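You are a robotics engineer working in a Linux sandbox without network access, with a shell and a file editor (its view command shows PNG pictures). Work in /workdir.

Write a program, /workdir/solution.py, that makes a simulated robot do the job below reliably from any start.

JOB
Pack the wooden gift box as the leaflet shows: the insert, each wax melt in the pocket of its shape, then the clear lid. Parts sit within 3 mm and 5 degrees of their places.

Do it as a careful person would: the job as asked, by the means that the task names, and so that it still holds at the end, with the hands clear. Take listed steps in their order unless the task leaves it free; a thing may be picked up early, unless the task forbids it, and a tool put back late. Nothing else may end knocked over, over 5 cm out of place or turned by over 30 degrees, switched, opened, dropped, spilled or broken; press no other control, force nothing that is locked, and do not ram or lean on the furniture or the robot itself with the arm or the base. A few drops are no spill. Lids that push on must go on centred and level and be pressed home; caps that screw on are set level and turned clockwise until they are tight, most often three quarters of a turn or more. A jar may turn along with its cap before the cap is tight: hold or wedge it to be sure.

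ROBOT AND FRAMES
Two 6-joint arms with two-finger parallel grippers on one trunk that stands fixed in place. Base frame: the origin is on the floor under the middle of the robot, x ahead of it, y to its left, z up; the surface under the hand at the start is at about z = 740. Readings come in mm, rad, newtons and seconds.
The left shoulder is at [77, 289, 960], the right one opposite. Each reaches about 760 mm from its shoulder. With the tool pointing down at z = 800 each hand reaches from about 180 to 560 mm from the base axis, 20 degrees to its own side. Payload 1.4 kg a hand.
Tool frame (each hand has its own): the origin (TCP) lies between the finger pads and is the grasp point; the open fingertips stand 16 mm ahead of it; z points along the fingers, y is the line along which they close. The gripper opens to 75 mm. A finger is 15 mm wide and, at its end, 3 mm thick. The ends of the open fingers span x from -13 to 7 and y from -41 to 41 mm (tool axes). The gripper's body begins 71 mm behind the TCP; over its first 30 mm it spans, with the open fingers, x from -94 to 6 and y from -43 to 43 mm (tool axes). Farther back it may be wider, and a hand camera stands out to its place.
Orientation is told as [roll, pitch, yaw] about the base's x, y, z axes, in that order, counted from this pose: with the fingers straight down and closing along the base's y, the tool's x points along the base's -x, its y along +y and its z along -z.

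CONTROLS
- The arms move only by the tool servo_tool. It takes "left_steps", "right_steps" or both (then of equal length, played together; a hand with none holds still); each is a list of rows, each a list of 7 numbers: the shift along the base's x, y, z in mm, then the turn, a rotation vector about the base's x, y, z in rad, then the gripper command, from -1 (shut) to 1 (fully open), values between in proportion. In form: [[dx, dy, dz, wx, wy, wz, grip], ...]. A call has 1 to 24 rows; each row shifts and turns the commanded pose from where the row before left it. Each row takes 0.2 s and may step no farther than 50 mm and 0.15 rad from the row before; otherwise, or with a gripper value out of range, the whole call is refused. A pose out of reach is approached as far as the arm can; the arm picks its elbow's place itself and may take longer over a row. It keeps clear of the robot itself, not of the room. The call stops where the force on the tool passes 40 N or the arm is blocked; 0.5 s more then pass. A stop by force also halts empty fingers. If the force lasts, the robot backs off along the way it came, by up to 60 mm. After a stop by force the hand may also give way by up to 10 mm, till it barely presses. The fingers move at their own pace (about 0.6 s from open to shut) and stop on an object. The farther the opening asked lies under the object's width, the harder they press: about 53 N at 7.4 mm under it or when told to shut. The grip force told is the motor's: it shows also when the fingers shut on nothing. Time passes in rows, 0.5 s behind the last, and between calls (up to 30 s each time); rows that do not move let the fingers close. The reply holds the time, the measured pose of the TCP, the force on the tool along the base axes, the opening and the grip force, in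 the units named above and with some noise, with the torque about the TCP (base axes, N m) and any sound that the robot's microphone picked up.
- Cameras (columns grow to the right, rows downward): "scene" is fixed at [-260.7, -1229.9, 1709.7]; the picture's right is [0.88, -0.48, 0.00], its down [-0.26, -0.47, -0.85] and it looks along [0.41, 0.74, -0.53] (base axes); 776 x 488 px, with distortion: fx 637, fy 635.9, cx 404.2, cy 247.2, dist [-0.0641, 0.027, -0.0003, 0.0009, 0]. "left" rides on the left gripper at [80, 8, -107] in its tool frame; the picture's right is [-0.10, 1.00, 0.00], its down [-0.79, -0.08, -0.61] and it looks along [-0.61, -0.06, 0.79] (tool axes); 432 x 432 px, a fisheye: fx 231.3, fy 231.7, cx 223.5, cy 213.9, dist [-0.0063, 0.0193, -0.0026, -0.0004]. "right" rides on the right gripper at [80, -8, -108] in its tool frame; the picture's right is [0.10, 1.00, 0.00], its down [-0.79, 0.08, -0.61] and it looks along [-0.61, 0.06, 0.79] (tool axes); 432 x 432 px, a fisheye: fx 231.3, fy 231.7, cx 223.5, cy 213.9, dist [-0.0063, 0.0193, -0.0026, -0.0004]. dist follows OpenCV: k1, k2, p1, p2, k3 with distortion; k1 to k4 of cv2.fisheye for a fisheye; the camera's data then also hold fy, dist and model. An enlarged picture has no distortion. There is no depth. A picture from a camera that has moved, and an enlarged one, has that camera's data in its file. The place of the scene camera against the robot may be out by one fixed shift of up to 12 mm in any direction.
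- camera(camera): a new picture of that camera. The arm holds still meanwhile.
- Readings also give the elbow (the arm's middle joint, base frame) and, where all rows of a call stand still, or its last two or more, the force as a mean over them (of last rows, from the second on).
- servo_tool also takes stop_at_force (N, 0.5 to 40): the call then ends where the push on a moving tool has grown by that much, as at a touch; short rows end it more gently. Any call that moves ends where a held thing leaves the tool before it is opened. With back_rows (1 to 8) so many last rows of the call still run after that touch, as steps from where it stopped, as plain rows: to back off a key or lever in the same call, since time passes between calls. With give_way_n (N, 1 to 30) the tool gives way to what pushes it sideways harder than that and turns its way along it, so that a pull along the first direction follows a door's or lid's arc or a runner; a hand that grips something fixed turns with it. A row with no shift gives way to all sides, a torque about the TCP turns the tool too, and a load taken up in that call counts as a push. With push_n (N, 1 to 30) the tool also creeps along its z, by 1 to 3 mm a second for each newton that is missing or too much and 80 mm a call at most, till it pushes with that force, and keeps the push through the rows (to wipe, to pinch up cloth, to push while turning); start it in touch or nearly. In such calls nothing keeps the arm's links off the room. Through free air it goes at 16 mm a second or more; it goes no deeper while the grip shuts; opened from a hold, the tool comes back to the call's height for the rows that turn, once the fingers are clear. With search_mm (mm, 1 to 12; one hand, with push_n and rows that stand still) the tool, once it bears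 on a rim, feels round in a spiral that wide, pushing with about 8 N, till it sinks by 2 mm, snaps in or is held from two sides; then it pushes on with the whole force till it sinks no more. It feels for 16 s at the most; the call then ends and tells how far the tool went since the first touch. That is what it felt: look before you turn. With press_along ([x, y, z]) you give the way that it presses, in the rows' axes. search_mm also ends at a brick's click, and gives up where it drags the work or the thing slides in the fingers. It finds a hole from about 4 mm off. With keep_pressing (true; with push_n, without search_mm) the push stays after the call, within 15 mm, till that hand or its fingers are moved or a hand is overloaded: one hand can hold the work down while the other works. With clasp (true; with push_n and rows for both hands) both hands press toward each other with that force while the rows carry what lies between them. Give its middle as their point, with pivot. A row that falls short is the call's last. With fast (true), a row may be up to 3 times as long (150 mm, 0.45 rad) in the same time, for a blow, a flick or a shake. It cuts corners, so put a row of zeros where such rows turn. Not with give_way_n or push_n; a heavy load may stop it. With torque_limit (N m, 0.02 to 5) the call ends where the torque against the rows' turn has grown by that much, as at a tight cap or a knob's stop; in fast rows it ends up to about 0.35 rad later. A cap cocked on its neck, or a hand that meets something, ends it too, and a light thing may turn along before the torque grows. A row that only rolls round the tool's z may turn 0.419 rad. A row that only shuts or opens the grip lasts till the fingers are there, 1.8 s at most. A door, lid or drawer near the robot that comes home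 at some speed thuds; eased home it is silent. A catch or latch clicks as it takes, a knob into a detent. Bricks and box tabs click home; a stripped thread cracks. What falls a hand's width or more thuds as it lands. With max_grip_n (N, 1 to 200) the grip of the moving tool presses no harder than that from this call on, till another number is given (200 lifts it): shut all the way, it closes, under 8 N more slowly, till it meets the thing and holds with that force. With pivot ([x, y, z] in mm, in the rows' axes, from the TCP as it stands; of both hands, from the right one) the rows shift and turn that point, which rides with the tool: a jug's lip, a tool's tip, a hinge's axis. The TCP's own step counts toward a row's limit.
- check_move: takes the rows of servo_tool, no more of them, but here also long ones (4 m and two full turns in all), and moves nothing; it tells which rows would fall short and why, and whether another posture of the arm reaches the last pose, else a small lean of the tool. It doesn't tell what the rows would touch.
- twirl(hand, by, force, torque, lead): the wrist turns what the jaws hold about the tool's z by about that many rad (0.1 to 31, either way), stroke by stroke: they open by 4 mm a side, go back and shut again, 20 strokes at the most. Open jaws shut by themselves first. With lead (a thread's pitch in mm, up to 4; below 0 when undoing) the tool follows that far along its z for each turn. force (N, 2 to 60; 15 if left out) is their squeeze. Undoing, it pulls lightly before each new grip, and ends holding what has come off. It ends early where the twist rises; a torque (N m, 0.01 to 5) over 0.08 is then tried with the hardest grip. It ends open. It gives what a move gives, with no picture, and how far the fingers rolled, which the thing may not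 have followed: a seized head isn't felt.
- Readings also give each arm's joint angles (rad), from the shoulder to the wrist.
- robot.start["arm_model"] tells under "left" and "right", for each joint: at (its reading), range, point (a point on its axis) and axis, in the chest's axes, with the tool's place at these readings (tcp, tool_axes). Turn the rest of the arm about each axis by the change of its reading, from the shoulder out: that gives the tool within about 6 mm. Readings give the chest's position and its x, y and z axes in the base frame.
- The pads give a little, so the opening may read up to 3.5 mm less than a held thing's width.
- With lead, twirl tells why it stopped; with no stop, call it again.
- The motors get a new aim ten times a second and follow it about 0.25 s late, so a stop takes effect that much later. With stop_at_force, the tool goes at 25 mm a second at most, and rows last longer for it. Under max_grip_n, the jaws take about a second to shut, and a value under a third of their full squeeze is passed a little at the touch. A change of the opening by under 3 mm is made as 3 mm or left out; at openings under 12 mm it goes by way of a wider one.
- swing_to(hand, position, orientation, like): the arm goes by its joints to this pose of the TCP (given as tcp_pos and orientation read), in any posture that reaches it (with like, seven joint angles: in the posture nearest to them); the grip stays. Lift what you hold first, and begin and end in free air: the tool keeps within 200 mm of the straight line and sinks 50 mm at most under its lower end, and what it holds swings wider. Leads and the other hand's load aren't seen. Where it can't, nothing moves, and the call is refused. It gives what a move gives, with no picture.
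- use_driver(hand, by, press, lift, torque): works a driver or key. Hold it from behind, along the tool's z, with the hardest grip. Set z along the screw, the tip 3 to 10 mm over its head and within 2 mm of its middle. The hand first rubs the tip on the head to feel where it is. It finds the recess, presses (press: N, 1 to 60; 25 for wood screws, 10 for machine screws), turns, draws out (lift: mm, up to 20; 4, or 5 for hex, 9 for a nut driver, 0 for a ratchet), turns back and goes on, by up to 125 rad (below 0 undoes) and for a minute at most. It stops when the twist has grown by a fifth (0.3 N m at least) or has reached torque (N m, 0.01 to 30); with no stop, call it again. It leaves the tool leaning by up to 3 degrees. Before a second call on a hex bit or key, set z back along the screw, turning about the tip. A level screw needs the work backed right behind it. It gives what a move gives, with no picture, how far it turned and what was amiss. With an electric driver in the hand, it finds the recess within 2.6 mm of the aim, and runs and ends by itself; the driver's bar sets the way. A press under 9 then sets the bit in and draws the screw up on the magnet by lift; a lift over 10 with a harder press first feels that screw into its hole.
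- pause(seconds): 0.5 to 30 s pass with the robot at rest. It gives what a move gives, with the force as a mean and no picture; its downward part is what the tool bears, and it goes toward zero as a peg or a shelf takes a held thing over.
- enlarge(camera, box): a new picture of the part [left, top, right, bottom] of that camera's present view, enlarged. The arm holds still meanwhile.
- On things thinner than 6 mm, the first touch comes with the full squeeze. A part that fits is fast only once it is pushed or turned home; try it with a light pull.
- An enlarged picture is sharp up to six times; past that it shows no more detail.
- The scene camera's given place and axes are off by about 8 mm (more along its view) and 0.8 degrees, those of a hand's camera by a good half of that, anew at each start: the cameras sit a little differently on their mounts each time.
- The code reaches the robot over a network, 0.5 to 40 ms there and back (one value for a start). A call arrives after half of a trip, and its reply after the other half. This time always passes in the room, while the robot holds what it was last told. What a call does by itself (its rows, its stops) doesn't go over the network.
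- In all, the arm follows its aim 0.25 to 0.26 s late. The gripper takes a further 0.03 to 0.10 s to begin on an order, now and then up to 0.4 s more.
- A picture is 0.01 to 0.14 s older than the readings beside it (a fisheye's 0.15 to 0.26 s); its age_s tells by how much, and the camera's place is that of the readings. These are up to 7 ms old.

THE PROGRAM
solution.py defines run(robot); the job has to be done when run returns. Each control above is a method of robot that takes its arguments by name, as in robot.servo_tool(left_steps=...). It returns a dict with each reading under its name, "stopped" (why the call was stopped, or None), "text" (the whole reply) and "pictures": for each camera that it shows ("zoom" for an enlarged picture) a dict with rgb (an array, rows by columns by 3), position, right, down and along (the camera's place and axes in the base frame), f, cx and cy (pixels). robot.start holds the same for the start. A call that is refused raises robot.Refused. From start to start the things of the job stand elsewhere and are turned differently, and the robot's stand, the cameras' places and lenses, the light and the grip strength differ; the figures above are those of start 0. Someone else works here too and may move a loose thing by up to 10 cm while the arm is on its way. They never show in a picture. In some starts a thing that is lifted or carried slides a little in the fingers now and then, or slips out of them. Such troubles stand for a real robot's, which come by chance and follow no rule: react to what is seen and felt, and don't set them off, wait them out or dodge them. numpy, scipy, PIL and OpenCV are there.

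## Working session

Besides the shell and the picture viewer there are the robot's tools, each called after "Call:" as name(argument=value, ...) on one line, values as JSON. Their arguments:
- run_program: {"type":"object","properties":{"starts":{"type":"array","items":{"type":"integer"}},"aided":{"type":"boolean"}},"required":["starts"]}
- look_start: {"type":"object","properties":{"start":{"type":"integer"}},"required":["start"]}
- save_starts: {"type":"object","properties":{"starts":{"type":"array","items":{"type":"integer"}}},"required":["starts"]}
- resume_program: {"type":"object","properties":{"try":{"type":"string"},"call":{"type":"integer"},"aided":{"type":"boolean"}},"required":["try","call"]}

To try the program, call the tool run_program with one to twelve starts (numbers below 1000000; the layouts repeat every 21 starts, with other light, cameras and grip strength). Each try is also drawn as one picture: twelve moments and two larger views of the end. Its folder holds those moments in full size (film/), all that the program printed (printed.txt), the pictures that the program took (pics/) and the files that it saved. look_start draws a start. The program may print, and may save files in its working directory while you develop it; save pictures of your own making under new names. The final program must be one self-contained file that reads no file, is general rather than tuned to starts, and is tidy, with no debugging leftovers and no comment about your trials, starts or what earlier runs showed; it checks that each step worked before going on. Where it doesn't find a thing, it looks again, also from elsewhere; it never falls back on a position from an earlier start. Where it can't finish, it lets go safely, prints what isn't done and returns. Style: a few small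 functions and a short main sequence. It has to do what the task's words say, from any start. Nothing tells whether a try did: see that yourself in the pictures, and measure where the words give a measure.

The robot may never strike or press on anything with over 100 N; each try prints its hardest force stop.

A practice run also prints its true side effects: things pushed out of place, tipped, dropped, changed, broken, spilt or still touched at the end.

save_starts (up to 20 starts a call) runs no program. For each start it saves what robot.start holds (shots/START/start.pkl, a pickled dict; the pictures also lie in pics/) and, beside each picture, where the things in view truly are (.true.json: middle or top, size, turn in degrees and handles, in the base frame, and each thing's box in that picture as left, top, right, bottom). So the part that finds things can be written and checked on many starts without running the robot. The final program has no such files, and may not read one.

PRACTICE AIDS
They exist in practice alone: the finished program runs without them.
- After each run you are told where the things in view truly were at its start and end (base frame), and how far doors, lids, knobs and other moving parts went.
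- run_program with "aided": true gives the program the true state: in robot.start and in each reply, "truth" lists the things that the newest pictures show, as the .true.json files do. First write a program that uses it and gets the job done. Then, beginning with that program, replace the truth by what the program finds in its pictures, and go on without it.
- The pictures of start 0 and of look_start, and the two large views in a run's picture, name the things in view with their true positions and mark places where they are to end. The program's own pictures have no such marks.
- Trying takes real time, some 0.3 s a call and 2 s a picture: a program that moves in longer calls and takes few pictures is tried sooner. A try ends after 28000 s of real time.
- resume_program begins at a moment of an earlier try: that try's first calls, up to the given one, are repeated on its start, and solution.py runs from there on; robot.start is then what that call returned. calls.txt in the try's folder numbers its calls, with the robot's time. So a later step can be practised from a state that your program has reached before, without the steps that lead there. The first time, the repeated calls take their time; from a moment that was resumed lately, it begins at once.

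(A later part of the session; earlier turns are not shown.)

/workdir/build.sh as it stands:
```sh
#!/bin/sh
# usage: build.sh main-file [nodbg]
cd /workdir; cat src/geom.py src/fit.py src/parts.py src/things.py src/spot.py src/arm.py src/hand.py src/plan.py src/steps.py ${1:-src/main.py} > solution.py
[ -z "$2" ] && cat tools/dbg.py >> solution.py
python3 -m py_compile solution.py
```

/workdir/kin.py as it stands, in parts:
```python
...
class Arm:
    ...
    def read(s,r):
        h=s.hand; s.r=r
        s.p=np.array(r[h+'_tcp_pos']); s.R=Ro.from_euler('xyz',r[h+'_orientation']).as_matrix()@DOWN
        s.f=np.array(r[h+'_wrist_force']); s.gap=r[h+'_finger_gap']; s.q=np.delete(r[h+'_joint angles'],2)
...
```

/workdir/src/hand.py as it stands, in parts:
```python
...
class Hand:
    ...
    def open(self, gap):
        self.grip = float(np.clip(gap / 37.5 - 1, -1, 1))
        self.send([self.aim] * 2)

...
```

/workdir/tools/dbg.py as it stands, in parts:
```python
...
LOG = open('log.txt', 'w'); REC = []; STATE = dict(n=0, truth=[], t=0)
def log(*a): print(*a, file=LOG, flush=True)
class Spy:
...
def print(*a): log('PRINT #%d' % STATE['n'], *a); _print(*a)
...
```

```bash
cd /workdir && cat src/geom.py src/fit.py src/parts.py
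```

```text
import cv2
import numpy as np
from scipy.spatial import ConvexHull
from scipy.spatial.transform import Rotation

# ---------------------------------------------------------------- geometry (mm; poses are 4 x 4)


def unit(v):
    return v / (np.linalg.norm(v, axis=-1, keepdims=True) + 1e-12)


def pose(at=(0, 0, 0), turn=(0, 0, 0)):
    T = np.eye(4)
    T[:3, :3], T[:3, 3] = Rotation.from_rotvec(turn).as_matrix(), at
    return T


def shift(x=0, y=0, z=0):
    return pose((x, y, z))


def spin(x=0, y=0, z=0):
    return pose(turn=np.radians([x, y, z]))


def inv(T):
    return np.linalg.inv(T)


def apply(T, points):
    return np.asarray(points, float) @ T[:3, :3].T + T[:3, 3]


def rotvec(T):
    return Rotation.from_matrix(T[:3, :3]).as_rotvec()


def angle(T):
    return np.degrees(np.linalg.norm(rotvec(T)))


def yaw_of(T):
    return np.degrees(np.arctan2(T[1, 0], T[0, 0]))


def tilt_of(T):
    return np.degrees(np.arccos(np.clip(T[2, 2], -1, 1)))


def levelled(T, z):
    return shift(*T[:2, 3], z) @ spin(z=yaw_of(T))


def wrap(degrees, period=360):
    return (degrees + period / 2) % period - period / 2


def at_height(points, z):
    return np.c_[points, np.full(len(points), z)]


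def rectangle(x, y):
    return np.array([[x, -y], [x, y], [-x, y], [-x, -y]], float)


def regular(n, *radii, start=90):
    a = np.radians(start + np.arange(n * len(radii)) * 360 / (n * len(radii)))
    return np.c_[np.cos(a), np.sin(a)] * np.tile(radii, n)[:, None]


def mirrored(half):
    """The outline whose right half is given from the bottom up."""
    return np.array(list(half) + [(-x, y) for x, y in half[::-1] if x], float)


def outward(outline):
    return unit(np.roll(outline, -1, 0) - outline) @ [[0, -1], [1, 0]]


def grown(outline, by):
    n = outward(outline)
    m = np.roll(n, 1, 0)
    return outline + by * (n + m) / (1 + (n * m).sum(1))[:, None]


# ---------------------------------------------------------------- edge models and fitting them to a picture


class Model:
    """The edges of a part. A row holds both ends, both faces' normals, the rounding and a colour step."""

    def __init__(self):
        self.edges, self.walls = np.zeros((0, 17)), np.zeros((0, 6))

    def add(self, a, b, first, second, rounding=0, step=(0, 0, 0), crease=0):
        """Step: the colour change on entering the first face. Crease: the weight where both faces show, below 0 if concave."""
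        parts = [np.broadcast_to(v, (len(a), k)) for v, k in zip((a, b, first, second, rounding, step, crease), (3, 3, 3, 3, 1, 3, 1))]
        self.edges = np.r_[self.edges, np.concatenate(parts, 1)]

    def ring(self, outline, z, first, second, **rest):
        """Level edges; the faces are given by their slope, 0 facing up, 90 outward and -90 inward."""
        n = at_height(outward(outline), 0)
        faces = [n * np.sin(s) + [0, 0, np.cos(s)] for s in np.radians([first, second])]
        a = at_height(outline, z)
        self.add(a, np.roll(a, -1, 0), *faces, **rest)

    def line(self, points, out, step, rounding=0, weight=1):
        """A border that always shows. Without a way out it is one side of a wire."""
        points = np.array(points, float)
        self.add(points[:-1], points[1:], out, 0, rounding, step, weight)

    def wall(self, outline, low, high):
        self.walls = np.r_[self.walls, np.c_[outline, np.roll(outline, -1, 0), np.tile([low, high], (len(outline), 1))]]

    def block(self, outline, low, high, rounding, step, crease=1, foot=True):
        core, n = grown(outline, -rounding), at_height(outward(outline), 0)
        self.ring(core, high - rounding, 0, 90, rounding=rounding, step=step, crease=crease)
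        if foot:
            self.ring(core, low + rounding, 90, 180, rounding=rounding, step=step)
        convex = np.cross(np.roll(n, 1, 0), n)[:, 2] > 0
        self.add(at_height(core, low + 2)[convex], at_height(core, high - 2)[convex], n[convex], np.roll(n, 1, 0)[convex], rounding, step)
        self.wall(core, low + rounding, high - rounding)

    def hides(self, points, eye):
        """Whether a wall stands between each point and the eye."""
        if not len(self.walls):
            return np.zeros(len(points), bool)
        ray = eye - points
        side, off = self.walls[:, 2:4] - self.walls[:, :2], self.walls[:, :2] - points[:, None, :2]
        det = ray[:, :1] * side[:, 1] - ray[:, 1:2] * side[:, 0] + 1e-9
        along = (off[..., 0] * side[:, 1] - off[..., 1] * side[:, 0]) / det
        across = (off[..., 0] * ray[:, 1:2] - off[..., 1] * ray[:, :1]) / det
        z = points[:, 2:] + along * ray[:, 2:]
        far = along * np.linalg.norm(ray, axis=1)[:, None] > 0.7
        return (far & (along < 1) & (across >= 0) & (across <= 1) & (z > self.walls[:, 4]) & (z < self.walls[:, 5])).any(1)

    def outline_at(self, index, share, eye):
        """Points of the edges as the eye sees them, the way out of the first face, and their weights."""
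        e = self.edges[index]
        point, run = e[:, :3] + share[:, None] * (e[:, 3:6] - e[:, :3]), unit(e[:, 3:6] - e[:, :3])
        sight, first, second = unit(eye - point), e[:, 6:9], e[:, 9:12]
        a, b = (first * sight).sum(1), (second * sight).sum(1)
        both = (a > 0) & (b > 0)
        out = unit(np.cross(run, sight))
        hint = np.where(both[:, None], (second - first) * np.where(e[:, 16:] < 0, -1, 1), first + second)
        out[(out * hint).sum(1) < 0] *= -1
        point = point + e[:, 12:13] * np.where(both[:, None], unit(first + second), out)
        weight = np.where(both, np.abs(e[:, 16]) * (np.minimum(a, b) > 0.1), (e[:, 16] >= 0) * (np.maximum(a, b) > 0))
        return point, out, np.where(second.any(1), weight, e[:, 16]), both


class View:
    """An undistorted picture with the pose of its camera."""

    def __init__(self, picture, camera):
        self.rgb = picture["rgb"].astype(np.float32)
        self.f, self.centre = picture["f"], np.array([picture["cx"], picture["cy"]])
        self.camera, self.size = camera, np.array(self.rgb.shape[1::-1])
        self.blocked = (self.rgb.max(2) < 8).astype(np.uint8)
        self.blurred = {}

    def pixels(self, points):
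        p = apply(inv(self.camera), points)
        return self.f * p[..., :2] / np.maximum(p[..., 2:], 1) + self.centre

    def rays(self, pixels):
        p = (np.atleast_2d(pixels) - self.centre) / self.f
        return unit(at_height(p, 1)) @ self.camera[:3, :3].T

    def colours(self, pixels, blur=0.7):
        if blur not in self.blurred:
            self.blurred[blur] = cv2.GaussianBlur(self.rgb, (0, 0), blur)
        pixels = pixels.astype(np.float32)
        return cv2.remap(self.blurred[blur], pixels[..., 0], pixels[..., 1], cv2.INTER_LINEAR, borderMode=cv2.BORDER_REPLICATE)

    def shows(self, pixels, margin=4):
        x, y = np.clip(np.round(pixels), 0, self.size - 1).astype(int).T
        return ((pixels > margin) & (pixels < self.size - margin)).all(1) & (self.blocked[y, x] == 0)


def samples(view, model, T, others=(), spacing=5):
    """Visible points along the model's edges: where they lie, their pixels and normals, and what to expect there."""
    e, eye = model.edges, apply(inv(T), view.camera[:3, 3])
    ends = np.clip([view.pixels(apply(T, e[:, k:k + 3])) for k in (0, 3)], -3000, 3000)
    count = np.round(np.linalg.norm(ends[1] - ends[0], axis=1) / spacing).astype(int).clip(1, 200)
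    index = np.repeat(np.arange(len(e)), count)
    share = (np.arange(len(index)) - np.repeat(np.cumsum(count) - count, count) + 0.5) / count[index]
    point, out, weight, both = model.outline_at(index, share, eye)
    world = apply(T, point)
    pixel = view.pixels(world)
    keep = (weight > 0) & view.shows(pixel) & (apply(inv(view.camera), world)[:, 2] > 20)
    for other, U in [(model, T), *others]:
        keep[keep] = ~other.hides(apply(inv(U), world[keep]), apply(inv(U), view.camera[:3, 3]))
    index, share, point, out, weight, both, pixel = (v[keep] for v in (index, share, point, out, weight, both, pixel))
    normal = unit(view.pixels(apply(T, point + 0.1 * unit(e[index, 3:6] - e[index, :3]))) - pixel) @ [[0, -1], [1, 0]]
    normal *= np.sign(((view.pixels(apply(T, point + 0.1 * out)) - pixel) * normal).sum(1))[:, None]
    return dict(index=index, share=share, point=point, pixel=pixel, normal=normal, weight=weight, step=unit(e[index, 13:16]), both=both)


def response(change, step):
    """The strength of a colour change across an edge; nothing where it goes against the expected step."""
    size, agree = np.linalg.norm(change, axis=-1), -(change * step).sum(-1)
    return np.where(np.abs(step).sum(-1) > 0, np.minimum(size, 2 * agree).clip(0), size)


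def find_edges(view, s, reach):
    """For each sample, how far off the picture's edge lies (pixels) and how much that can be trusted."""
    t = np.arange(-np.ceil(reach) - 1.5, np.ceil(reach) + 1.6, 0.5 if reach < 8 else 1)
    line = s["pixel"][:, None] + t[:, None] * s["normal"][:, None]
    along = (s["normal"] @ [[0, -1], [1, 0]])[:, None]
    profile = sum(view.colours(line + k * along, 0.7 if reach < 8 else 1.2) for k in (-1.5, 0, 1.5)) / 3
    strength = response(np.gradient(profile, t, axis=1), s["step"][:, None])
    mid = strength[:, 1:-1]
    peak = (mid >= strength[:, :-2]) & (mid > strength[:, 2:])
    best = (peak * np.sqrt(mid) * np.exp(-(t[1:-1] / reach) ** 2)).argmax(1)
    row = np.arange(len(best))
    a, b, c = (strength[row, best + k] for k in range(3))
    offset = t[best + 1] + (t[1] - t[0]) * np.clip(0.5 * (a - c) / (a - 2 * b + c - 1e-6), -1, 1)
    contrast = b / (profile.mean((1, 2)) + 30)
    return offset, peak[row, best] * np.clip(contrast / 0.03 - 0.3, 0, 1)


def fit(view, model, T, slack, others=(), reaches=(12, 9, 6, 4, 3, 2, 2)):
    """Refine the pose T; slack is its expected error (about and along the model's axes). Also gives the share of edges found."""
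    start, prior = T, 1 / np.r_[np.radians(slack[:3]), slack[3:]] ** 2
    found = 0
    for reach in reaches:
        s = samples(view, model, T, others)
        if len(s["point"]) < 12:
            return start, 0
        offset, trust = find_edges(view, s, reach)
        aim = s["pixel"] + offset[:, None] * s["normal"]
        for _ in range(4):
            C = inv(view.camera) @ T
            p = apply(C, s["point"])
            miss = ((aim - view.pixels(apply(T, s["point"]))) * s["normal"]).sum(1)
            slope = np.c_[s["normal"], -(s["normal"] * p[:, :2]).sum(1) / p[:, 2]] * view.f / p[:, 2:] @ C[:3, :3]
            J = np.c_[np.cross(s["point"], slope), slope]
            w = s["weight"] * trust / (1 + (3 * miss / reach) ** 2) ** 2 / reach ** 2
            D = inv(start) @ T
            move = np.linalg.solve(J.T * w @ J + np.diag(prior), J.T * w @ miss - prior * np.r_[rotvec(D), D[:3, 3]])
            T = T @ pose(move[3:], move[:3])
        found = np.average((trust > 0.3) & (np.abs(miss) < 1.3), weights=s["weight"])
    return T, found


def slide(view, model, poses, reach, others=()):
    """The pose that matches best when each of the poses is slid across the picture by up to reach pixels."""
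    blur = max(1.5, round(reach / 25))
    view.colours(np.zeros((1, 1, 2)), blur)
    image = view.blurred[blur]
    level = (image.mean(2, keepdims=True) + 30) / blur
    dy, dx = (g / level * (view.blocked == 0)[..., None] for g in np.gradient(image, axis=(0, 1)))
    span = np.arange(-reach, reach + 1, blur * 1.3)
    moves = np.stack(np.meshgrid(span, span), -1).reshape(-1, 2)
    best = -1, poses[0]
    for T in poses:
        s = samples(view, model, T, others, 9)
        s = {k: v[::len(v) // 250 + 1] for k, v in s.items()}
        if len(s["point"]) < 12:
            continue
        x, y = np.clip(np.round(s["pixel"] + moves[:, None]), 0, view.size - 1).astype(int).transpose(2, 0, 1)
        change = dx[y, x] * s["normal"][:, :1] + dy[y, x] * s["normal"][:, 1:]
        score = np.minimum(response(change, s["step"]), 0.12) @ s["weight"] / s["weight"].sum()
        if score.max() > best[0]:
            middle = s["pixel"].mean(0)
            eye, (a, b) = view.camera[:3, 3], view.rays([middle, middle + moves[score.argmax()]])
            best = score.max(), pose(eye, np.cross(a, b)) @ pose(-eye) @ T
    return best[1]


# ---------------------------------------------------------------- the parts (each has its origin in the middle of its foot)

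TABLE = 740
BRIGHT, DARK, WOOD, GOLD, RED = (1, 1, 1), (-1, -1, -1), (1, 0, -1), (1, 0.7, -1.7), (2, -1.3, -0.7)
FLOOR, RIM = 6, 18  # heights of the box
PLATE, POCKET, RIB = 12, 4, 28  # heights of the insert
MELT = 22
LID, BOW = 38.1, 54  # heights of the lid
POCKETS = {  # in the leaflet's order: place in the insert, outline, colour of the melt
    "star": ((62, 32), regular(5, 22.26, 12.87), (225, 195, 30)),
    "hexagon": ((0, 32), regular(6, 20.62, start=0), (215, 130, 45)),
    "heart": ((-62, 32), mirrored([(0, -19.25), (12.88, -6.5), (19.01, 3.85), (17.34, 12.69), (7.94, 18.02), (3.62, 16.57), (0, 12.85)]), (225, 130, 170)),
    "triangle": ((62, -32), mirrored([(16.7, -13.7), (20.29, -7.32), (3.8, 21.26)]), (150, 100, 215)),
    "square": ((0, -32), rectangle(17.52, 17.52), (100, 170, 100)),
    "drop": ((-62, -32), mirrored([(4.57, -18.81), (12.15, -13.65), (15.49, -5.13), (13.47, 3.69), (0, 23.69)]), (100, 160, 225)),
}
TURNS = {"star": 5, "hexagon": 6, "triangle": 3, "square": 4}  # ways round in which a melt fits


def melt_outline(name):
    if name == "square":
        return mirrored([(14, -16.5), (16.5, -14), (16.5, 14), (14, 16.5)])
    return grown(POCKETS[name][1], -1)


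def melt_model(name):
    model, colour = Model(), np.array(POCKETS[name][2], float)
    model.block(melt_outline(name), 0, MELT, 0.9, colour - colour.mean(), 0.7)
    return model


def insert_model():
    model = Model()
    model.block(rectangle(95, 62), 0, PLATE, 0.8, BRIGHT, 0.3, foot=False)
    model.ring(rectangle(95, 62), 1, 90, 180, step=BRIGHT)
    model.block(rectangle(40, 2), PLATE - 1, RIB - 0.3, 1, (0, 0, 0), 0.3, foot=False)
    for place, outline, _ in POCKETS.values():
        low, high = outline + place, grown(outline, 1) + place
        model.ring(high, PLATE, 0, -48, step=BRIGHT)
        model.ring(low, PLATE - 1.15, -48, -90, step=BRIGHT, crease=1)
        model.ring(low, POCKET + 0.3, -90, 0, step=BRIGHT, crease=-0.6)
        model.wall(low, POCKET, PLATE - 1)
        model.wall(high, PLATE - 1, PLATE)
    return model


def box_model():
    model, base = Model(), rectangle(106, 73)
    model.block(base, 0, FLOOR - 0.3, 0.3, WOOD, 0)
    model.ring(grown(base, -3.9), RIM - 2, 45, 90, step=WOOD, crease=1)
    model.ring(grown(base, -5.9), RIM, 0, 45)
    model.ring(grown(base, -9.9), RIM - 1.5, -45, -90, step=WOOD, crease=1)
    model.ring(grown(base, -9.9), FLOOR, -90, 0, crease=-0.3)
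    for inset, high in ((3.9, RIM - 2), (5.9, RIM), (8.4, RIM), (9.9, RIM - 1.5)):
        model.wall(grown(base, -inset), 0, high)
    return model


def lid_model():
    model, band = Model(), at_height(rectangle(104.8, 71.7)[[0, 1, 2, 3, 0]], 2.8)
    model.line(band, 0, GOLD, 0.95)
    model.line(band[::-1], 0, GOLD, 0.95)
    for x in (1, -1):
        model.wall(np.array([(105 * x, -7), (105 * x, 7)]), 0, LID - 1)
        model.line([(106.3 * x, -5, LID), (106.3 * x, 5, LID)], (x, 0, 0), RED)
        for y in (1, -1):
            model.line([(40 * x, 6 * y, LID), (106.3 * x, 6 * y, LID), (106.3 * x, 6 * y, 2)], (0, y, 0), RED)
    return model


FINGER = np.array([(-22.9, 0, -6), (-4.85, 0, 16), (6.3, 0, 16), (7, 2.65, 16), (5.9, 6.5, -4), (6.7, 10.8, -20)])  # tool frame


def fingers_model(gap):
    model = Model()
    for side in (1, -1):
        points = (FINGER + [0, gap / 2, 0]) * [1, side, 1]
        for k, out in enumerate([(0, -side, 0), (0, -side, 0), (1, 0, 1), (0, side, 0), (0, side, 0)]):
            model.line(points[k:k + 2], out, DARK)
    return model
```

```bash
cd /workdir && cat src/things.py src/spot.py src/arm.py
```

```text
class Thing:
    """A part of the job. Its pose is kept relative to its holder: a hand, another thing or the table (None)."""

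    def __init__(self, name, model, solids, turns, pinches=(), base=None, place=None, depth=0, squeeze=25):
        self.name, self.model, self.solids = name, model, solids
        self.turns = [spin(z=k * 360 / turns) for k in range(turns)]
        self.base, self.place, self.depth, self.squeeze = base, place, depth, squeeze
        self.grips = [(finger_pose(tip, heading + flip, lean), width)
                      for tip, heading, width in pinches for flip in (0, 180) for lean in range(0, 51, 3)]
        self.outline, self.height = solids[0]
        self.large = np.abs(self.outline).max() > 50
        self.holder, self.local, self.lost, self.home = None, shift(450, 0, TABLE), True, None

    @property
    def pose(self):
        return self.holder.pose @ self.local if self.holder else self.local

    @pose.setter
    def pose(self, T):
        self.local = inv(self.holder.pose) @ T if self.holder else T

    def pass_to(self, holder):
        T, self.holder = self.pose, holder
        self.pose = T

    def corners(self):
        return apply(self.pose, np.r_[at_height(self.outline, 0), at_height(self.outline, self.height)])

    def rim(self):
        """Points round the foot, in the thing's own frame."""
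        ends = at_height(self.outline, 0)
        return np.concatenate(np.linspace(ends, np.roll(ends, -1, 0), 10 if self.large else 2, endpoint=False))

    def distances(self, points):
        """For each solid, how far the points lie outside it."""
        p = apply(inv(self.pose), points)
        return [np.maximum((p[..., :2] @ outward(outline).T - (outline * outward(outline)).sum(1)).max(-1), p[..., 2] - top)
                for outline, top in self.solids]

    def goal(self):
        """The nearest of the poses in which the thing is packed."""
        return min((self.base.pose @ self.place @ turn for turn in self.turns), key=lambda T: angle(inv(T) @ self.pose))

    def misfit(self):
        """How far the worst corner is off sideways, and the lowest and highest corner's height over its place."""
        corners = at_height(self.outline, 0)
        off = apply(inv(self.goal()) @ self.pose, corners) - corners
        return np.linalg.norm(off[:, :2], axis=1).max(), off[:, 2].min(), off[:, 2].max()


def finger_pose(tip, heading, lean):
    """The tool's pose for pads centred over the tip point and reaching down to it."""
    rise = 7 * np.cos(np.radians(lean)) + 7.5 * np.sin(np.radians(lean))
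    return shift(*tip) @ shift(z=rise) @ spin(z=heading) @ spin(y=-lean) @ DOWN @ shift(1, 0, -9)


def stable_pinches(hull, z):
    """Ways to pinch a convex outline between one of its flats and what lies across from it."""
    for a, b, n in zip(hull, np.roll(hull, -1, 0), outward(hull)):
        depth, along = (a - hull) @ n, unit(b - a)
        across = hull[depth > depth.max() - 0.4].mean(0)
        if (b - a) @ along > 7 and a @ along + 1 < across @ along < b @ along - 1:
            yield (*(across + n * depth.max() / 2), z), np.degrees(np.arctan2(along[1], along[0])), depth.max()


def make_things():
    box = Thing("box", box_model(), [(rectangle(106, 73), RIM)], 2)
    by_rib, by_pockets = ((0, 0, PLATE + 3), 0, 4), ((-33, -36, POCKET + 0.8), 90, 31)
    insert = Thing("insert", insert_model(), [(rectangle(95, 62), PLATE), (rectangle(40, 2), RIB)], 1,
                   [by_rib, by_pockets], box, shift(z=FLOOR), RIM - FLOOR, 50)
    melts = []
    for name, (place, _, _) in POCKETS.items():
        hull = melt_outline(name)[ConvexHull(melt_outline(name)).vertices]
        melts.append(Thing(name, melt_model(name), [(hull, MELT)], TURNS.get(name, 1), stable_pinches(hull, 10.5),
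                           insert, shift(*place, POCKET), PLATE - POCKET))
    lid = Thing("lid", lid_model(), [(rectangle(106, 73), LID), (rectangle(38, 15), BOW)], 2,
                [((0, 0, LID + 3), 0, 18)], box, shift(z=FLOOR), RIM - FLOOR, 40)
    return box, insert, melts, lid


# ---------------------------------------------------------------- spotting things by colour and size

SHADES = {  # hue, its tolerance, least and most saturation, least brightness against the table's
    "box": (27, 14, 0.33, 1, 0), "insert": (0, 180, 0, 0.33, 1.45), "lid": (350, 14, 0.36, 1, 0),
    "star": (49, 12, 0.4, 1, 0), "hexagon": (28, 9, 0.45, 1, 0), "heart": (338, 18, 0.2, 0.65, 0),
    "triangle": (268, 28, 0.22, 1, 0), "square": (122, 38, 0.18, 1, 0), "drop": (210, 14, 0.32, 1, 0),
}
CELL = 4
GRID = np.stack(np.meshgrid(np.arange(100, 860, CELL), np.arange(-620, 620, CELL)), -1)


def stencil(thing, yaw):
    """Weights for the top view: above 0 where the thing shows its colour, below 0 round it."""
    outlines = [rectangle(106, 6), rectangle(38, 12)] if thing.name == "lid" else [thing.outline]
    half = int(np.linalg.norm(outlines[0], axis=1).max() / CELL) + 5
    inside = np.zeros((2 * half + 1,) * 2, np.uint8)
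    for outline in outlines:
        corners = apply(spin(z=yaw), at_height(grown(outline, -2), 0))[:, :2] / CELL + half
        cv2.fillPoly(inside, [np.round(corners * 16).astype(np.int32)], 1, shift=4)
    near, far = (cv2.dilate(inside, cv2.getStructuringElement(cv2.MORPH_ELLIPSE, (k, k))) for k in (5, 11))
    return (inside / inside.sum() - (far - near) / (far - near).sum()).astype(np.float32)


def likely_poses(view, thing):
    """The few poses on the table at which the picture's colours suit the thing best."""
    pixels = view.pixels(np.dstack([GRID, np.full(GRID.shape[:2], TABLE + thing.height * (0.6 if thing.height == MELT else 1))]))
    seen = view.shows(pixels.reshape(-1, 2)).reshape(GRID.shape[:2])
    hue, saturation, value = cv2.cvtColor(view.colours(pixels) / 255, cv2.COLOR_RGB2HSV).transpose(2, 0, 1)
    shade, tolerance, pale, strong, bright = SHADES[thing.name]
    suits = seen & (np.abs(wrap(hue - shade)) <= tolerance) & (saturation >= pale) & (saturation <= strong)
    suits &= value > max(0.1, bright * np.percentile(value[seen], 35))
    yaws = range(0, 180, 5) if thing.large else [0]
    scores = np.array([cv2.filter2D(suits.astype(np.float32), -1, stencil(thing, yaw)) for yaw in yaws])
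    for _ in range(3):
        k, row, column = np.unravel_index(scores.argmax(), scores.shape)
        if scores[k, row, column] > 0.4:
            yield shift(*GRID[row, column], TABLE) @ spin(z=yaws[k])
        scores[:, np.linalg.norm(GRID - GRID[row, column], axis=-1) < (80 if thing.large else 30)] = 0


# ---------------------------------------------------------------- the arms

SIDE = {"left": 1, "right": -1}
UPPER, FORE, WRIST, HAND, CRANK = 264, np.hypot(245, 60), 74, 166.3, 44
DOWN = spin(y=180)


def tool_pose(side, q):
    """Joints: base, shoulder, elbow, wrist pitch, wrist yaw, roll."""
    q = np.degrees(q)
    return (shift(60, 300 * SIDE[side], 960) @ spin(z=q[0]) @ shift(20) @ spin(y=q[1]) @ shift(z=UPPER) @ spin(y=q[2] - 90)
            @ shift(245, 0, 60) @ spin(y=q[3]) @ shift(WRIST) @ spin(z=q[4]) @ spin(x=q[5]) @ shift(HAND, 0, -CRANK) @ spin(y=90))


def joints(side, T):
    """The joints for tool poses (any number of them), and how far the arm is stretched."""
    x, z = T[..., :3, 0], T[..., :3, 2]
    w = T[..., :3, 3] - HAND * z - CRANK * x - [60, 300 * SIDE[side], 960]
    base = np.arctan2(w[..., 1], w[..., 0])
    c, s = np.cos(base), np.sin(base)
    pitch = np.arctan2(-z[..., 2], z[..., 0] * c + z[..., 1] * s)
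    yaw = np.arcsin(np.clip(z[..., 1] * c - z[..., 0] * s, -1, 1))
    under = -np.stack([np.sin(pitch) * c, np.sin(pitch) * s, np.cos(pitch)], -1)
    roll = np.arctan2((x * np.cross(z, under)).sum(-1), (x * under).sum(-1))
    out, up = np.hypot(w[..., 0], w[..., 1]) - 20 - WRIST * np.cos(pitch), w[..., 2] + WRIST * np.sin(pitch)
    stretch = np.hypot(out, up)
    shoulder = np.arctan2(out, up) - np.arccos(np.clip((UPPER ** 2 + stretch ** 2 - FORE ** 2) / (2 * UPPER * stretch), -1, 1))
    elbow = np.arccos(np.clip((stretch ** 2 - UPPER ** 2 - FORE ** 2) / (2 * UPPER * FORE), -1, 1)) + np.arctan2(60, 245)
    return np.stack([base, shoulder, elbow, pitch - shoulder - elbow + np.pi / 2, yaw, roll], -1), stretch
```

```bash
cd /workdir && cat src/hand.py src/plan.py
```

```text
LIMITS = np.array([[-2, -0.6, 0.3, -1.45, -1.45, -1.97], [2, 1.95, 2.9, 1.45, 1.45, 1.97]])
REACH = 505
FRICTION = np.array([4.5, 20, 10, 18, 14, 12]) / 1000  # how far each joint trails its command (rad)
SAG = np.array([0, 0, -9, 2, 0, 2]) / 1000
BACKLASH = np.array([3.5, 2, 3, 3.5, 4, 4]) / 1000
FINE = np.array([1, 1.2, 1.8, 2.5, 3, 5]) / 1000  # joint errors that aren't worth a move


def camera_pose(picture):
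    T = shift(*picture["position"])
    T[:3, :3] = Rotation.from_matrix(np.c_[picture["right"], picture["down"], picture["along"]]).as_matrix()
    return T


def hand_points(gap):
    """Points on the fingers (first left, then right), the gripper's body and its camera, in the tool frame."""
    finger = np.array([(6.5, 0, 16), (-5, 0, 16), (6.5, 3, 16), (-5, 3, 16), (6.5, 5, 6), (-13, 4, 6), (6.5, 7, -4), (-22, 0, -4),
                       (6.5, 11, -20), (-35, 6, -20), (6.5, 0, -71), (6.5, 32, -71), (-40, 32, -71), (-80, 0, -71)]) + [0, gap / 2, 0]
    body = [(x, y, -71) for x in (6, -94) for y in (-60, 60)]
    camera = [(x, y, z) for x in (68, 92) for y in (-20, 20) for z in (-95, -119)]
    return finger, finger * [1, -1, 1], np.array(body, float), np.array(camera, float)


class Stopped(Exception):
    """A step went wrong and has to be begun again."""


class Hand:
    """An arm and its camera. The pose is that of the motors, corrected for joint offsets and backlash."""

    def __init__(self, robot, side):
        self.robot, self.side, self.lens = robot, side, robot.start["pictures"][side]
        self.aim = self.reading(robot.start)
        self.motors, self.gap, self.grip = joints(side, self.aim)[0], robot.start[side + "_finger_gap"], 1
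        self.mount = self.told_mount = inv(self.aim) @ camera_pose(self.lens)
        self.play, self.sag, self.friction = np.zeros(6), SAG.copy(), FRICTION.copy()
        self.offsets, self.doubt = np.zeros(6), np.diag([10, 15, 20, 30, 30, 45]) ** 2 / 1e6

    def reading(self, reply):
        T = shift(*reply[self.side + "_tcp_pos"])
        T[:3, :3] = Rotation.from_euler("xyz", reply[self.side + "_orientation"]).as_matrix()
        return T @ DOWN

    def note(self, T):
        motors = joints(self.side, T)[0]
        self.play, self.motors = np.clip(self.play + motors - self.motors, -BACKLASH, BACKLASH), motors

    @property
    def links(self):
        return self.motors - self.play + self.offsets

    @property
    def pose(self):
        return tool_pose(self.side, self.links)

    def send(self, poses, **options):
        """Command the poses, one a row."""
        steps = zip([self.aim, *poses], poses)
        rows = [[*(B[:3, 3] - A[:3, 3]).tolist(), *rotvec(B @ inv(A)).tolist(), self.grip] for A, B in steps]
        self.aim = poses[-1]
        for k in range(0, len(rows), 24):
            reply = self.robot.servo_tool(**{self.side + "_steps": rows[k:k + 24]}, **options)
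            self.note(self.reading(reply))
            self.gap = reply[self.side + "_finger_gap"]
            if reply["stopped"]:
                self.aim = self.reading(reply)
                raise Stopped(reply["stopped"])

    def move(self, goal, step=20, straight=True, learn=False):
        """Go to the goal, with each joint's command leading by its friction and backlash."""
        path = way(self.side, self.pose, goal, step, straight)
        change = path[-1] - self.links
        turn = np.sign(change) * (np.abs(change) > FINE)
        motors = np.where(turn, path - self.offsets + turn * BACKLASH, self.motors)
        lead = self.sag + turn * self.friction
        self.send([tool_pose(self.side, q + lead) for q in [*motors, motors[-1], motors[-1]]])
        if learn:
            short = np.abs(turn) * (motors[-1] - self.motors)
            self.sag = np.clip(self.sag + 0.35 * short, SAG - FRICTION, SAG + FRICTION)
            self.friction = np.clip(self.friction + 0.3 * turn * short, 0.7 * FRICTION, 1.4 * FRICTION)

    def settle(self, goal, within=0.7, tries=5):
        for _ in range(tries):
            self.move(goal, 6, learn=True)
            off = inv(goal) @ self.pose
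            if np.linalg.norm(off[:3, 3]) < within and angle(off) < 0.7:
                break

    def rise(self, by, step=6):
        self.move(shift(z=by) @ self.pose, step)

    def is_empty(self):
        self.send([self.aim] * 4)
        return self.gap < 2

    def open(self, gap):
        self.grip = float(np.clip(gap / 37.5 - 1, -1, 1))
        self.send([self.aim] * 2)

    def shut(self, force):
        self.grip = -1
        self.send([self.aim] * 6, max_grip_n=force)

    def zoom(self, box):
        """An enlarged picture, taken with the arm at rest and with the gripper marked as blocking it."""
        for _ in range(3):
            before = self.pose
            picture = self.robot.enlarge(camera=self.side, box=[int(v) for v in box])["pictures"]["zoom"]
            self.note(camera_pose(picture) @ inv(self.told_mount))
            if np.linalg.norm((self.pose - before)[:3, 3]) < 1:
                break
        view = View(picture, self.pose @ self.mount)
        for points in hand_points(self.gap - 1.5)[:3]:
            cv2.fillConvexPoly(view.blocked, cv2.convexHull(view.pixels(apply(self.pose, points)).round().astype(np.int32)), 1)
        view.blocked = cv2.dilate(view.blocked, np.ones((5, 5), np.uint8))
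        return view

    def look(self, points, margin=12):
        """A picture that covers the points as far as the lens allows."""
        p = apply(inv(self.pose @ self.mount), points)
        bend = np.arctan2(np.linalg.norm(p[:, :2], axis=1), p[:, 2])
        pixels = self.lens["f"] * bend[:, None] * unit(p[:, :2]) + [self.lens["cx"], self.lens["cy"]]
        low = np.clip(pixels.min(0) - margin, [45, 15], [330, 230])
        return self.zoom([*low, *np.clip(pixels.max(0) + margin, low + 50, [400, 290])])

    def find_fingers(self):
        """Measure where the camera sits from the fingertips in its picture."""
        view, model = self.zoom([130, 120, 320, 260]), fingers_model(self.gap)
        view.blocked[:] = 0
        T = slide(view, model, [self.pose @ shift(z=z) for z in (-5, 0, 5)], 30)
        T, found = fit(view, model, shift(*T[:3, 3] - self.pose[:3, 3]) @ self.pose, [0.02] * 3 + [4] * 3, reaches=(8, 6, 4, 3, 2, 2))
        if found > 0.5:
            self.mount = inv(T) @ view.camera
        return found > 0.5

    def calibrate(self, seen, height):
        """Correct the joint offsets by a thing that is known to lie level at this height; gives the thing's corrected pose."""
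        relative = inv(self.pose) @ seen
        poses = [tool_pose(self.side, self.links + d) @ relative for d in np.eye(7, 6, -1) * 1e-4]
        miss = np.array([[T[0, 2], T[1, 2], T[2, 3] - height] for T in poses])
        J, doubt = (miss[1:] - miss[0]).T / 1e-4, self.doubt + np.eye(6) * 0.002 ** 2
        gain = doubt @ J.T @ inv(J @ doubt @ J.T + np.diag([0.007, 0.007, 1]) ** 2)
        self.offsets, self.doubt = self.offsets - gain @ miss[0], doubt - gain @ J @ doubt
        return self.pose @ relative


def way(side, A, B, step, straight):
    """Joint angles from pose A to pose B that start and end gently: along a straight line, or joint by joint."""
    a, b = joints(side, np.array([A, B]))[0]
    turn = np.linalg.norm(rotvec(B @ inv(A))) if straight else np.abs(b - a) @ [1, 0, 0, 0, 1, 1] + abs((b - a)[1:4].sum())
    count = int(max(np.linalg.norm((B - A)[:3, 3]) / step, turn / 0.08, np.abs(b - a).max() / 0.12)) + 1
    shares = (1 - np.cos(np.linspace(0, np.pi, count + 1))) / 2
    if not straight:
        return a + shares[:, None] * (b - a)
    poses = [pose(A[:3, 3] + s * (B - A)[:3, 3], s * rotvec(B @ inv(A))) @ pose(turn=rotvec(A)) for s in shares]
    return joints(side, np.array(poses))[0]


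# ---------------------------------------------------------------- choosing grips


def placed(poses, points):
    return points @ np.swapaxes(poses[..., :3, :3], -1, -2) + poses[..., None, :3, 3]


def clearances(points, things):
    """The least distance of each set of points (last but one axis) from each solid of the things."""
    return np.array([d.min(-1) for thing in things for d in thing.distances(points)] + [np.full(points.shape[:-2], 999)])


def opening(width):
    return width + 14


def strain(side, poses):
    """How awkward the tool poses are for the arm; endless where they are out of its reach."""
    q, stretch = joints(side, poses)
    within = (stretch < REACH) & (q > LIMITS[0]).all(-1) & (q < LIMITS[1]).all(-1)
    lean = np.degrees(np.arccos(-poses[..., 2, 2].clip(-1, 1)))
    camera_x = placed(poses, np.array([[80, 0, -107]]))[..., 0, 0]
    cost = ((stretch - 480).clip(0) / 25) ** 2 + (lean / 45) ** 4 + (q[..., 5] / 2.5) ** 2 + ((150 - camera_x).clip(0) / 20) ** 2
    return np.where(within, cost, np.inf)


def grip_costs(grips, poses, others=()):
    """The cost of holding a part, by its pose, the arm and the grip; it rises where the others are in the hand's way."""
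    tools = np.array(poses)[:, None] @ np.array([grip for grip, _ in grips])
    cost = np.stack([strain(side, tools) for side in SIDE], 1)
    if others:
        points = placed(tools, np.array([np.concatenate(hand_points(opening(width))) for _, width in grips]))
        cost += (((5 - clearances(points, others)).clip(0) / 3) ** 3).sum(0).clip(0, 1000)[:, None]
    return cost


def end_costs(part, grips, others, nearer=0):
    """The same for the part in its place, by the way round that it goes in. Held by its rib, the insert would hide the box."""
    poses = [shift(-nearer) @ part.base.pose @ part.place @ turn for turn in part.turns]
    cost = grip_costs(grips, poses, [thing for thing in others if thing.name != "box" and not nearer])
    return np.where([width > 8 for _, width in grips], cost, np.inf)


def free_poses(part, box, others):
    """Poses in front of the box or beside it in which the part and the fingers have room, and how crowded they are."""
    xs, ys = (range(-140, 1, 20), range(-260, 261, 20)) if part.large else (range(-215, -110, 20), range(-240, 241, 30))
    poses = np.array([shift(*box.home + (x, y), TABLE) @ spin(z=yaw) for x in xs for y in ys for yaw in range(0, 360, 15)])
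    room = clearances(placed(poses, np.r_[part.rim(), part.rim() / 2]), others).min(0)
    need = 15 if part.large else 25
    return poses[room > need / 2], ((need - room[room > need / 2]).clip(0) / 5) ** 2


def plan(part, box, others, regrip=False):
    """The arm, grip and target pose for the part, and whether that is its place or a spot to take it again from."""
    if isinstance(part.holder, Hand):
        grips = [(inv(part.local), part.holder.gap)]
        start = np.array([[0 if side == part.holder.side else np.inf] for side in SIDE])
    else:
        grips, start = part.grips, grip_costs(part.grips, [part.pose], others)[0]
    best_end = end_costs(part, part.grips, others).min(0)
    targets = [part.base.pose @ part.place @ turn for turn in part.turns]
    cost = start + end_costs(part, grips, others) + (1000 if regrip else 0)
    if cost.min() > best_end.min() + 3:
        spots, crowding = free_poses(part, box, others)
        onward = (grip_costs(part.grips, spots) + best_end).min((1, 2)) + crowding + 1.5
        onward += np.linalg.norm(spots[:, :3, 3] - part.pose[:3, 3], axis=1) / 400
        targets, cost = [*targets, *spots], np.r_[cost, start + grip_costs(grips, spots) + onward[:, None, None]]
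    if cost.min() == np.inf:
        raise Stopped(f"the {part.name} or its place is out of reach")
    target, arm, grip = np.unravel_index(cost.argmin(), cost.shape)
    return list(SIDE)[arm], grips[grip], targets[target], target < len(part.turns)
```

```bash
cd /workdir && cat src/steps.py src/main.py
```

```text
# ---------------------------------------------------------------- the steps

PARK = {side: shift(290, 390 * sign, 940) @ spin(z=-15 * sign) @ DOWN for side, sign in SIDE.items()}
LOOKOUTS = [(side, shift(x, y * SIDE[side], 930) @ spin(y=-lean) @ DOWN)
            for spots in ([(460, 170, 10), (330, 170, 0)], [(540, 120, 18), (480, 300, 10), (330, 300, 0), (400, 30, 5)])
            for side in SIDE for x, y, lean in spots]


class Job:
    def __init__(self, robot):
        self.hands = {side: Hand(robot, side) for side in SIDE}
        self.box, self.insert, self.melts, self.lid = make_things()
        self.things = [self.box, self.insert, self.lid, *self.melts]
        self.drawn = 0

    def others(self, *parts):
        return [thing for thing in self.things if thing not in parts and not thing.lost]

    # ---- moving

    def travel(self, hand, goal):
        """Go to the goal, high enough to pass over everything."""
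        load = [thing for thing in self.things if thing.holder is hand]
        points = np.concatenate([*hand_points(hand.gap), *(apply(thing.local, thing.rim()) for thing in load)])
        for top in min(hand.pose[2, 3], goal[2, 3]) + np.arange(0, 151, 10):
            A, B = (shift(z=max(0, top - T[2, 3])) @ T for T in (hand.pose, goal))
            path = placed(np.array([tool_pose(hand.side, q) for q in way(hand.side, A, B, 15, False)]), points)
            if path[..., 2].min() > TABLE + 20 and clearances(path, self.others(*load)).min() > 14:
                break
        if top > hand.pose[2, 3] + 2:
            hand.move(A, 12)
        hand.move(B, 22, straight=False)
        if top > goal[2, 3] + 2:
            hand.move(goal, 12)

    def park(self, hand):
        if np.linalg.norm((hand.pose - PARK[hand.side])[:3, 3]) > 30:
            hand.rise(max(0, 860 - hand.pose[2, 3]), 15)
            self.travel(hand, PARK[hand.side])

    def use(self, side):
        """The hand of that side, with the other one out of its way."""
        for hand in self.hands.values():
            if hand.side != side:
                self.park(hand)
        return self.hands[side]

    # ---- seeing

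    def measure(self, hand, view, thing, off, loose=False, turns=None, need=0.5):
        """Fit the thing to the picture within some mm of where it is expected. A loose thing may lie tilted."""
        level = not loose and thing.holder is not hand
        expected, eye = levelled(thing.pose, self.floor(thing)) if level else thing.pose, view.camera[:3, 3]
        others = [(other.model, other.pose) for other in self.others(thing)]
        turns = turns or [spin(z=k * off * (0.15 if thing.large else 0.5)) for k in range(-2, 3)]
        slid = slide(view, thing.model, [expected @ turn for turn in turns], view.f * off / np.linalg.norm(expected[:3, 3] - eye), others)
        if level:
            slid[:3, 3] = eye + (slid[:3, 3] - eye) * (expected[2, 3] - eye[2]) / (slid[2, 3] - eye[2])
            slid = levelled(slid, expected[2, 3])
        slack = (6, 6, 8, 5, 5, 5) if not level else (3, 3, 5, 8, 8, 8) if thing.large else (1, 1, 10, 8, 8, 2.5)
        T, found = max((fit(view, thing.model, T, slack, others) for T in (expected, slid)), key=lambda result: result[1])
        if found < need:
            return False
        if level and thing.large and tilt_of(T) < 7:
            T = hand.calibrate(T, expected[2, 3])
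            view.camera = hand.pose @ hand.mount
        thing.pose, thing.lost = T, False
        return True

    def floor(self, thing):
        """The height on which the thing stands."""
        if thing is self.insert:
            return TABLE + (FLOOR if self.box.holder else 0)
        return TABLE if thing is self.box or not thing.holder else self.floor(thing.base) + thing.place[2, 3]

    def check(self, hand, thing, off, loose=False):
        """Look at the thing, and again more widely; it counts as lost if it isn't there."""
        if not any(self.measure(hand, hand.look(thing.corners(), 3 * reach), thing, reach, loose) for reach in (off, 2 * off)):
            thing.lost = thing.holder is not hand
            raise Stopped(f"the {thing.name} isn't where it was")

    def survey(self, hand):
        """Look for the lost things from where the hand is."""
        view = hand.zoom([70, 70, 370, 260])
        for thing in (thing for thing in self.things if thing.lost):
            yaws = (0, 180, -5, 5, 175, 185) if thing.large else range(0, 360 // len(thing.turns), 12)
            last = thing.pose
            for thing.pose in likely_poses(view, thing):
                if self.measure(hand, hand.look(thing.corners(), 14), thing, 16, turns=[spin(z=yaw) for yaw in yaws], need=0.6):
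                    view.camera = hand.pose @ hand.mount
                    break
            else:
                thing.pose = last

    def search(self):
        """Go from one lookout to the next till nothing is lost."""
        for side, lookout in LOOKOUTS:
            if not any(thing.lost for thing in self.things):
                break
            hand = self.use(side)
            self.travel(hand, lookout)
            self.survey(hand)
        if not self.box.lost and self.box.home is None:
            self.box.home = self.box.pose[:2, 3]
        if not self.box.holder and yaw_of(self.box.pose) > 0:
            self.box.pose = self.box.pose @ spin(z=180)

    def sight(self, hand, part, off):
        """Measure the part and what it goes into in one picture; gives the part's misfit."""
        guide = self.box if part is self.insert else self.insert
        view = hand.look(np.r_[part.corners(), apply(part.pose, at_height(rectangle(50, 50), 0))])
        if not self.measure(hand, view, part, 4, loose=True):
            self.check(hand, part, 8, loose=True)
        if not self.measure(hand, view, guide, off):
            self.check(hand, guide, 2 * off)
        return part.misfit()

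    # ---- handling

    def pick(self, hand, part, grip, width):
        hand.open(opening(width))
        self.travel(hand, shift(z=45) @ part.pose @ grip)
        planned = part.pose
        self.check(hand, part, 14)
        if np.linalg.norm((part.pose - planned)[:3, 3]) > 30 or angle(inv(planned) @ part.pose) > 15:
            raise Stopped(f"the {part.name} has moved")
        hand.settle(shift(z=18) @ part.pose @ grip, 2)
        for _ in range(4):
            self.check(hand, part, 5)
            if np.linalg.norm((part.pose @ grip - hand.pose)[:3, 3]) < 1.8:
                break
            hand.settle(part.pose @ grip, 1)
        hand.shut(part.squeeze)
        if abs(hand.gap - width) > min(6, 0.6 * width):
            raise Stopped(f"the fingers missed the {part.name}")
        part.pass_to(hand)
        hand.rise(22)
        self.check(hand, part, 5)

    def let_go(self, hand, part):
        part.pass_to(None)
        hand.open(hand.gap + 12)
        hand.rise(30)

    def put_down(self, hand, part, spot):
        self.travel(hand, shift(z=25) @ spot @ inv(part.local))
        self.measure(hand, hand.look(part.corners()), part, 6)
        hand.settle(spot @ inv(part.local), 1.5, 2)
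        self.let_go(hand, part)
        self.check(hand, part, 8)

    def put_in(self, hand, part, goal):
        """Line the part up just over its place and lower it, till it has gone in; gives whether it then sits right."""
        self.travel(hand, goal @ shift(z=part.depth + 24) @ inv(part.local))
        for attempt in range(14):
            aside, low, high = self.sight(hand, part, 5 if attempt else 14)
            if high < part.depth - 2.5:
                self.let_go(hand, part)
                aside, low, high = self.sight(hand, part, 6)
                return aside < 3 and high < 2.5
            ready = aside < 1.2 + 0.05 * attempt and part.depth < low and high < part.depth + 9
            hand.settle(part.goal() @ shift(z=0.5 if ready else part.depth + 4.5) @ inv(part.local), tries=2 if ready else 5)
        raise Stopped(f"the {part.name} doesn't go in")

    def recover(self, part):
        """After a step that went wrong: bring the hands up, and give up as lost what has left the fingers."""
        for hand in self.hands.values():
            if hand.grip == -1 and (part.holder is not hand or hand.is_empty()):
                part.pass_to(None)
                part.lost = True
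                hand.open(hand.gap + 12)
            if hand.pose[2, 3] < TABLE + 110:
                hand.rise(35)

    def pack(self, part):
        """Bring the part into its place, with a new try after each mishap."""
        mishaps = 0
        for _ in range(12):
            try:
                self.search()
                if part.lost or part.base.lost:
                    break
                if not part.holder:
                    self.draw_near(part)
                    side, grip, _, _ = plan(part, self.box, self.others(part))
                    self.pick(self.use(side), part, *grip)
                    mishaps = 0
                side, _, target, final = plan(part, self.box, self.others(part), regrip=mishaps > 1)
                if not final:
                    self.put_down(self.use(side), part, target)
                elif self.put_in(self.use(side), part, target):
                    (self.box if part is self.insert else part).pass_to(self.insert)
                    return True
            except Stopped as trouble:
                print(trouble)
                mishaps += 1
                self.recover(part)
        return False

    # ---- bringing the box within reach

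    def shove(self, tip, leans, gap, by):
        """Slide the box away from the robot, or toward it, with both fingertips at this point of the insert's frame."""
        grips = [(finger_pose(tip, 90, lean), gap) for lean in leans]
        cost = grip_costs(grips, [self.insert.pose, self.insert.pose @ shift(y=by)]).sum(0)
        arm, k = np.unravel_index(cost.argmin(), cost.shape)
        hand = self.use(list(SIDE)[arm])
        hand.open(gap)
        self.travel(hand, shift(z=45) @ self.insert.pose @ grips[k][0])
        self.check(hand, self.insert, 12)
        before = self.insert.pose
        hand.settle(before @ grips[k][0], 1.5)
        hand.move(before @ shift(y=by + 8 * np.sign(by)) @ grips[k][0], 5)
        self.insert.pose = before @ shift(y=by)
        hand.move(before @ shift(y=by) @ grips[k][0], 5)
        hand.rise(45)
        self.check(hand, self.insert, 12)
        self.drawn -= (inv(before) @ self.insert.pose)[1, 3]

    def draw_near(self, part):
        """Draw the box nearer by the insert's rib if the arms reach the part's place badly and the table is free."""
        loose = [thing for thing in self.others(self.insert) if not thing.holder]
        nearer = 0
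        while part is not self.insert and nearer < 170 and end_costs(part, part.grips, (), nearer).min() > (0.7 if part.large else 2.6):
            if clearances(apply(shift(-nearer - 10) @ self.box.pose, self.box.rim()), loose).min() < 8:
                break
            nearer += 10
        if nearer > 10:
            self.shove((0, 22, PLATE + 3), range(24, 51, 3), 54, -nearer)

    def push_back(self):
        if self.drawn > 25:
            self.shove((0, -89, -2), [46], 60, self.drawn)


def run(robot):
    job = Job(robot)
    for hand in job.hands.values():
        hand.find_fingers()
    for part in [job.insert, *job.melts, job.lid]:
        if not job.pack(part):
            print("not done:", part.name)
            return
    job.push_back()
    for hand in job.hands.values():
        job.park(hand)
```

```bash
cd /workdir && python3 - <<'E'
s=open('tools/dbg.py').read()
s=s.replace("def log(*a): print(*a, file=LOG, flush=True)","def log(*a): LOG.write(' '.join(map(str, a)) + '\\n'); LOG.flush()")
open('tools/dbg.py','w').write(s)
E
./build.sh && cat show.py dev.py && ls runs
```

```text
"""show.py RUN n1 n2 ... : draw the recorded fits of these calls"""
import sys; sys.path.insert(0,'/workdir')
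from dev import *
exec(src('geom','fit','parts','things','arm','hand'))
def models():
    b,i,m,l=make_things(); return {t.name:t.model for t in [b,i,*m,l]}
def recs(run): return pickle.load(open(glob.glob(f'/workdir/runs/{run}*')[0]+'/rec.pkl','rb'))
def zooms(run): return sorted(glob.glob(glob.glob(f'/workdir/runs/{run}*')[0]+'/pics/*_zoom.png'),key=lambda f:int(f.split('/')[-1].split('_')[0]))
def viewof(run,r):
    p=load(zooms(run)[r['z']]); v=View(p,r.get('after',r['camera']))
    if 'hand' in r:
        for pts in hand_points(r['gap']-1.5)[:3]:
            cv2.fillConvexPoly(v.blocked,cv2.convexHull(v.pixels(apply(v.camera@inv(r['mount']),pts)).round().astype(np.int32)),1)
        v.blocked=cv2.dilate(v.blocked,np.ones((5,5),np.uint8))
    return v
if __name__=='__main__':
    run=sys.argv[1]; R=recs(run); M=models(); ims=[]; args=sys.argv[2:]; k=1
    if args[0]=='big': k=2; args=args[1:]
    for n in map(int,args):
        r0=[r for r in R if r['n']==n]; rs=[r for r in r0 if 'pose' in r]
        if not rs: ims.append(cv2.resize(load(zooms(run)[r0[0]['z']])['rgb'],None,fx=k,fy=k)); continue
        v=viewof(run,rs[-1]); fix=lambda r,T: v.camera@inv(r['after'])@T
        ims.append(draw(globals(),v,[(M[r['name']],fix(r,r['pose']),[(M[o],T) for o,T in r['others']]) for r in rs],k=k))
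    save('f',grid(ims,min(len(ims),4//k)))
import json, glob, pickle, sys
import numpy as np, cv2
np.set_printoptions(precision=2,suppress=True,linewidth=200)
from tl import load, save, grid, proj
def src(*names):
    return '\n'.join(open(f'/workdir/src/{n}.py').read() for n in names)
def campose(p):
    from scipy.spatial.transform import Rotation
    T=np.eye(4); T[:3,:3]=Rotation.from_matrix(np.c_[p['right'],p['down'],p['along']]).as_matrix(); T[:3,3]=p['position']; return T
def draw(G,view,items,k=2,reach=2):
    im=cv2.resize(view.rgb,None,fx=k,fy=k,interpolation=cv2.INTER_CUBIC).clip(0,255).astype(np.uint8)
    im[cv2.resize(view.blocked,None,fx=k,fy=k,interpolation=cv2.INTER_NEAREST)>0,2]=110
    for it in items:
        s=G['samples'](view,*it)
        if not len(s['pixel']): continue
        o,t=G['find_edges'](view,s,reach)
        for p,a,b in zip(s['pixel'],o,t):
            cv2.circle(im,tuple(int(v) for v in np.round(((p+.5)*k-.5)*16)),14,(0,255,0) if b>.3 and abs(a)<1.3 else (255,0,0),-1,cv2.LINE_AA,4)
    return im
002_start1
003_start8
004_start19
004_start5
004_start8
005_start8
006_start9
007_start9
008_start13
008_start16
009_start1
010_start1
011_start3
012_start3
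```

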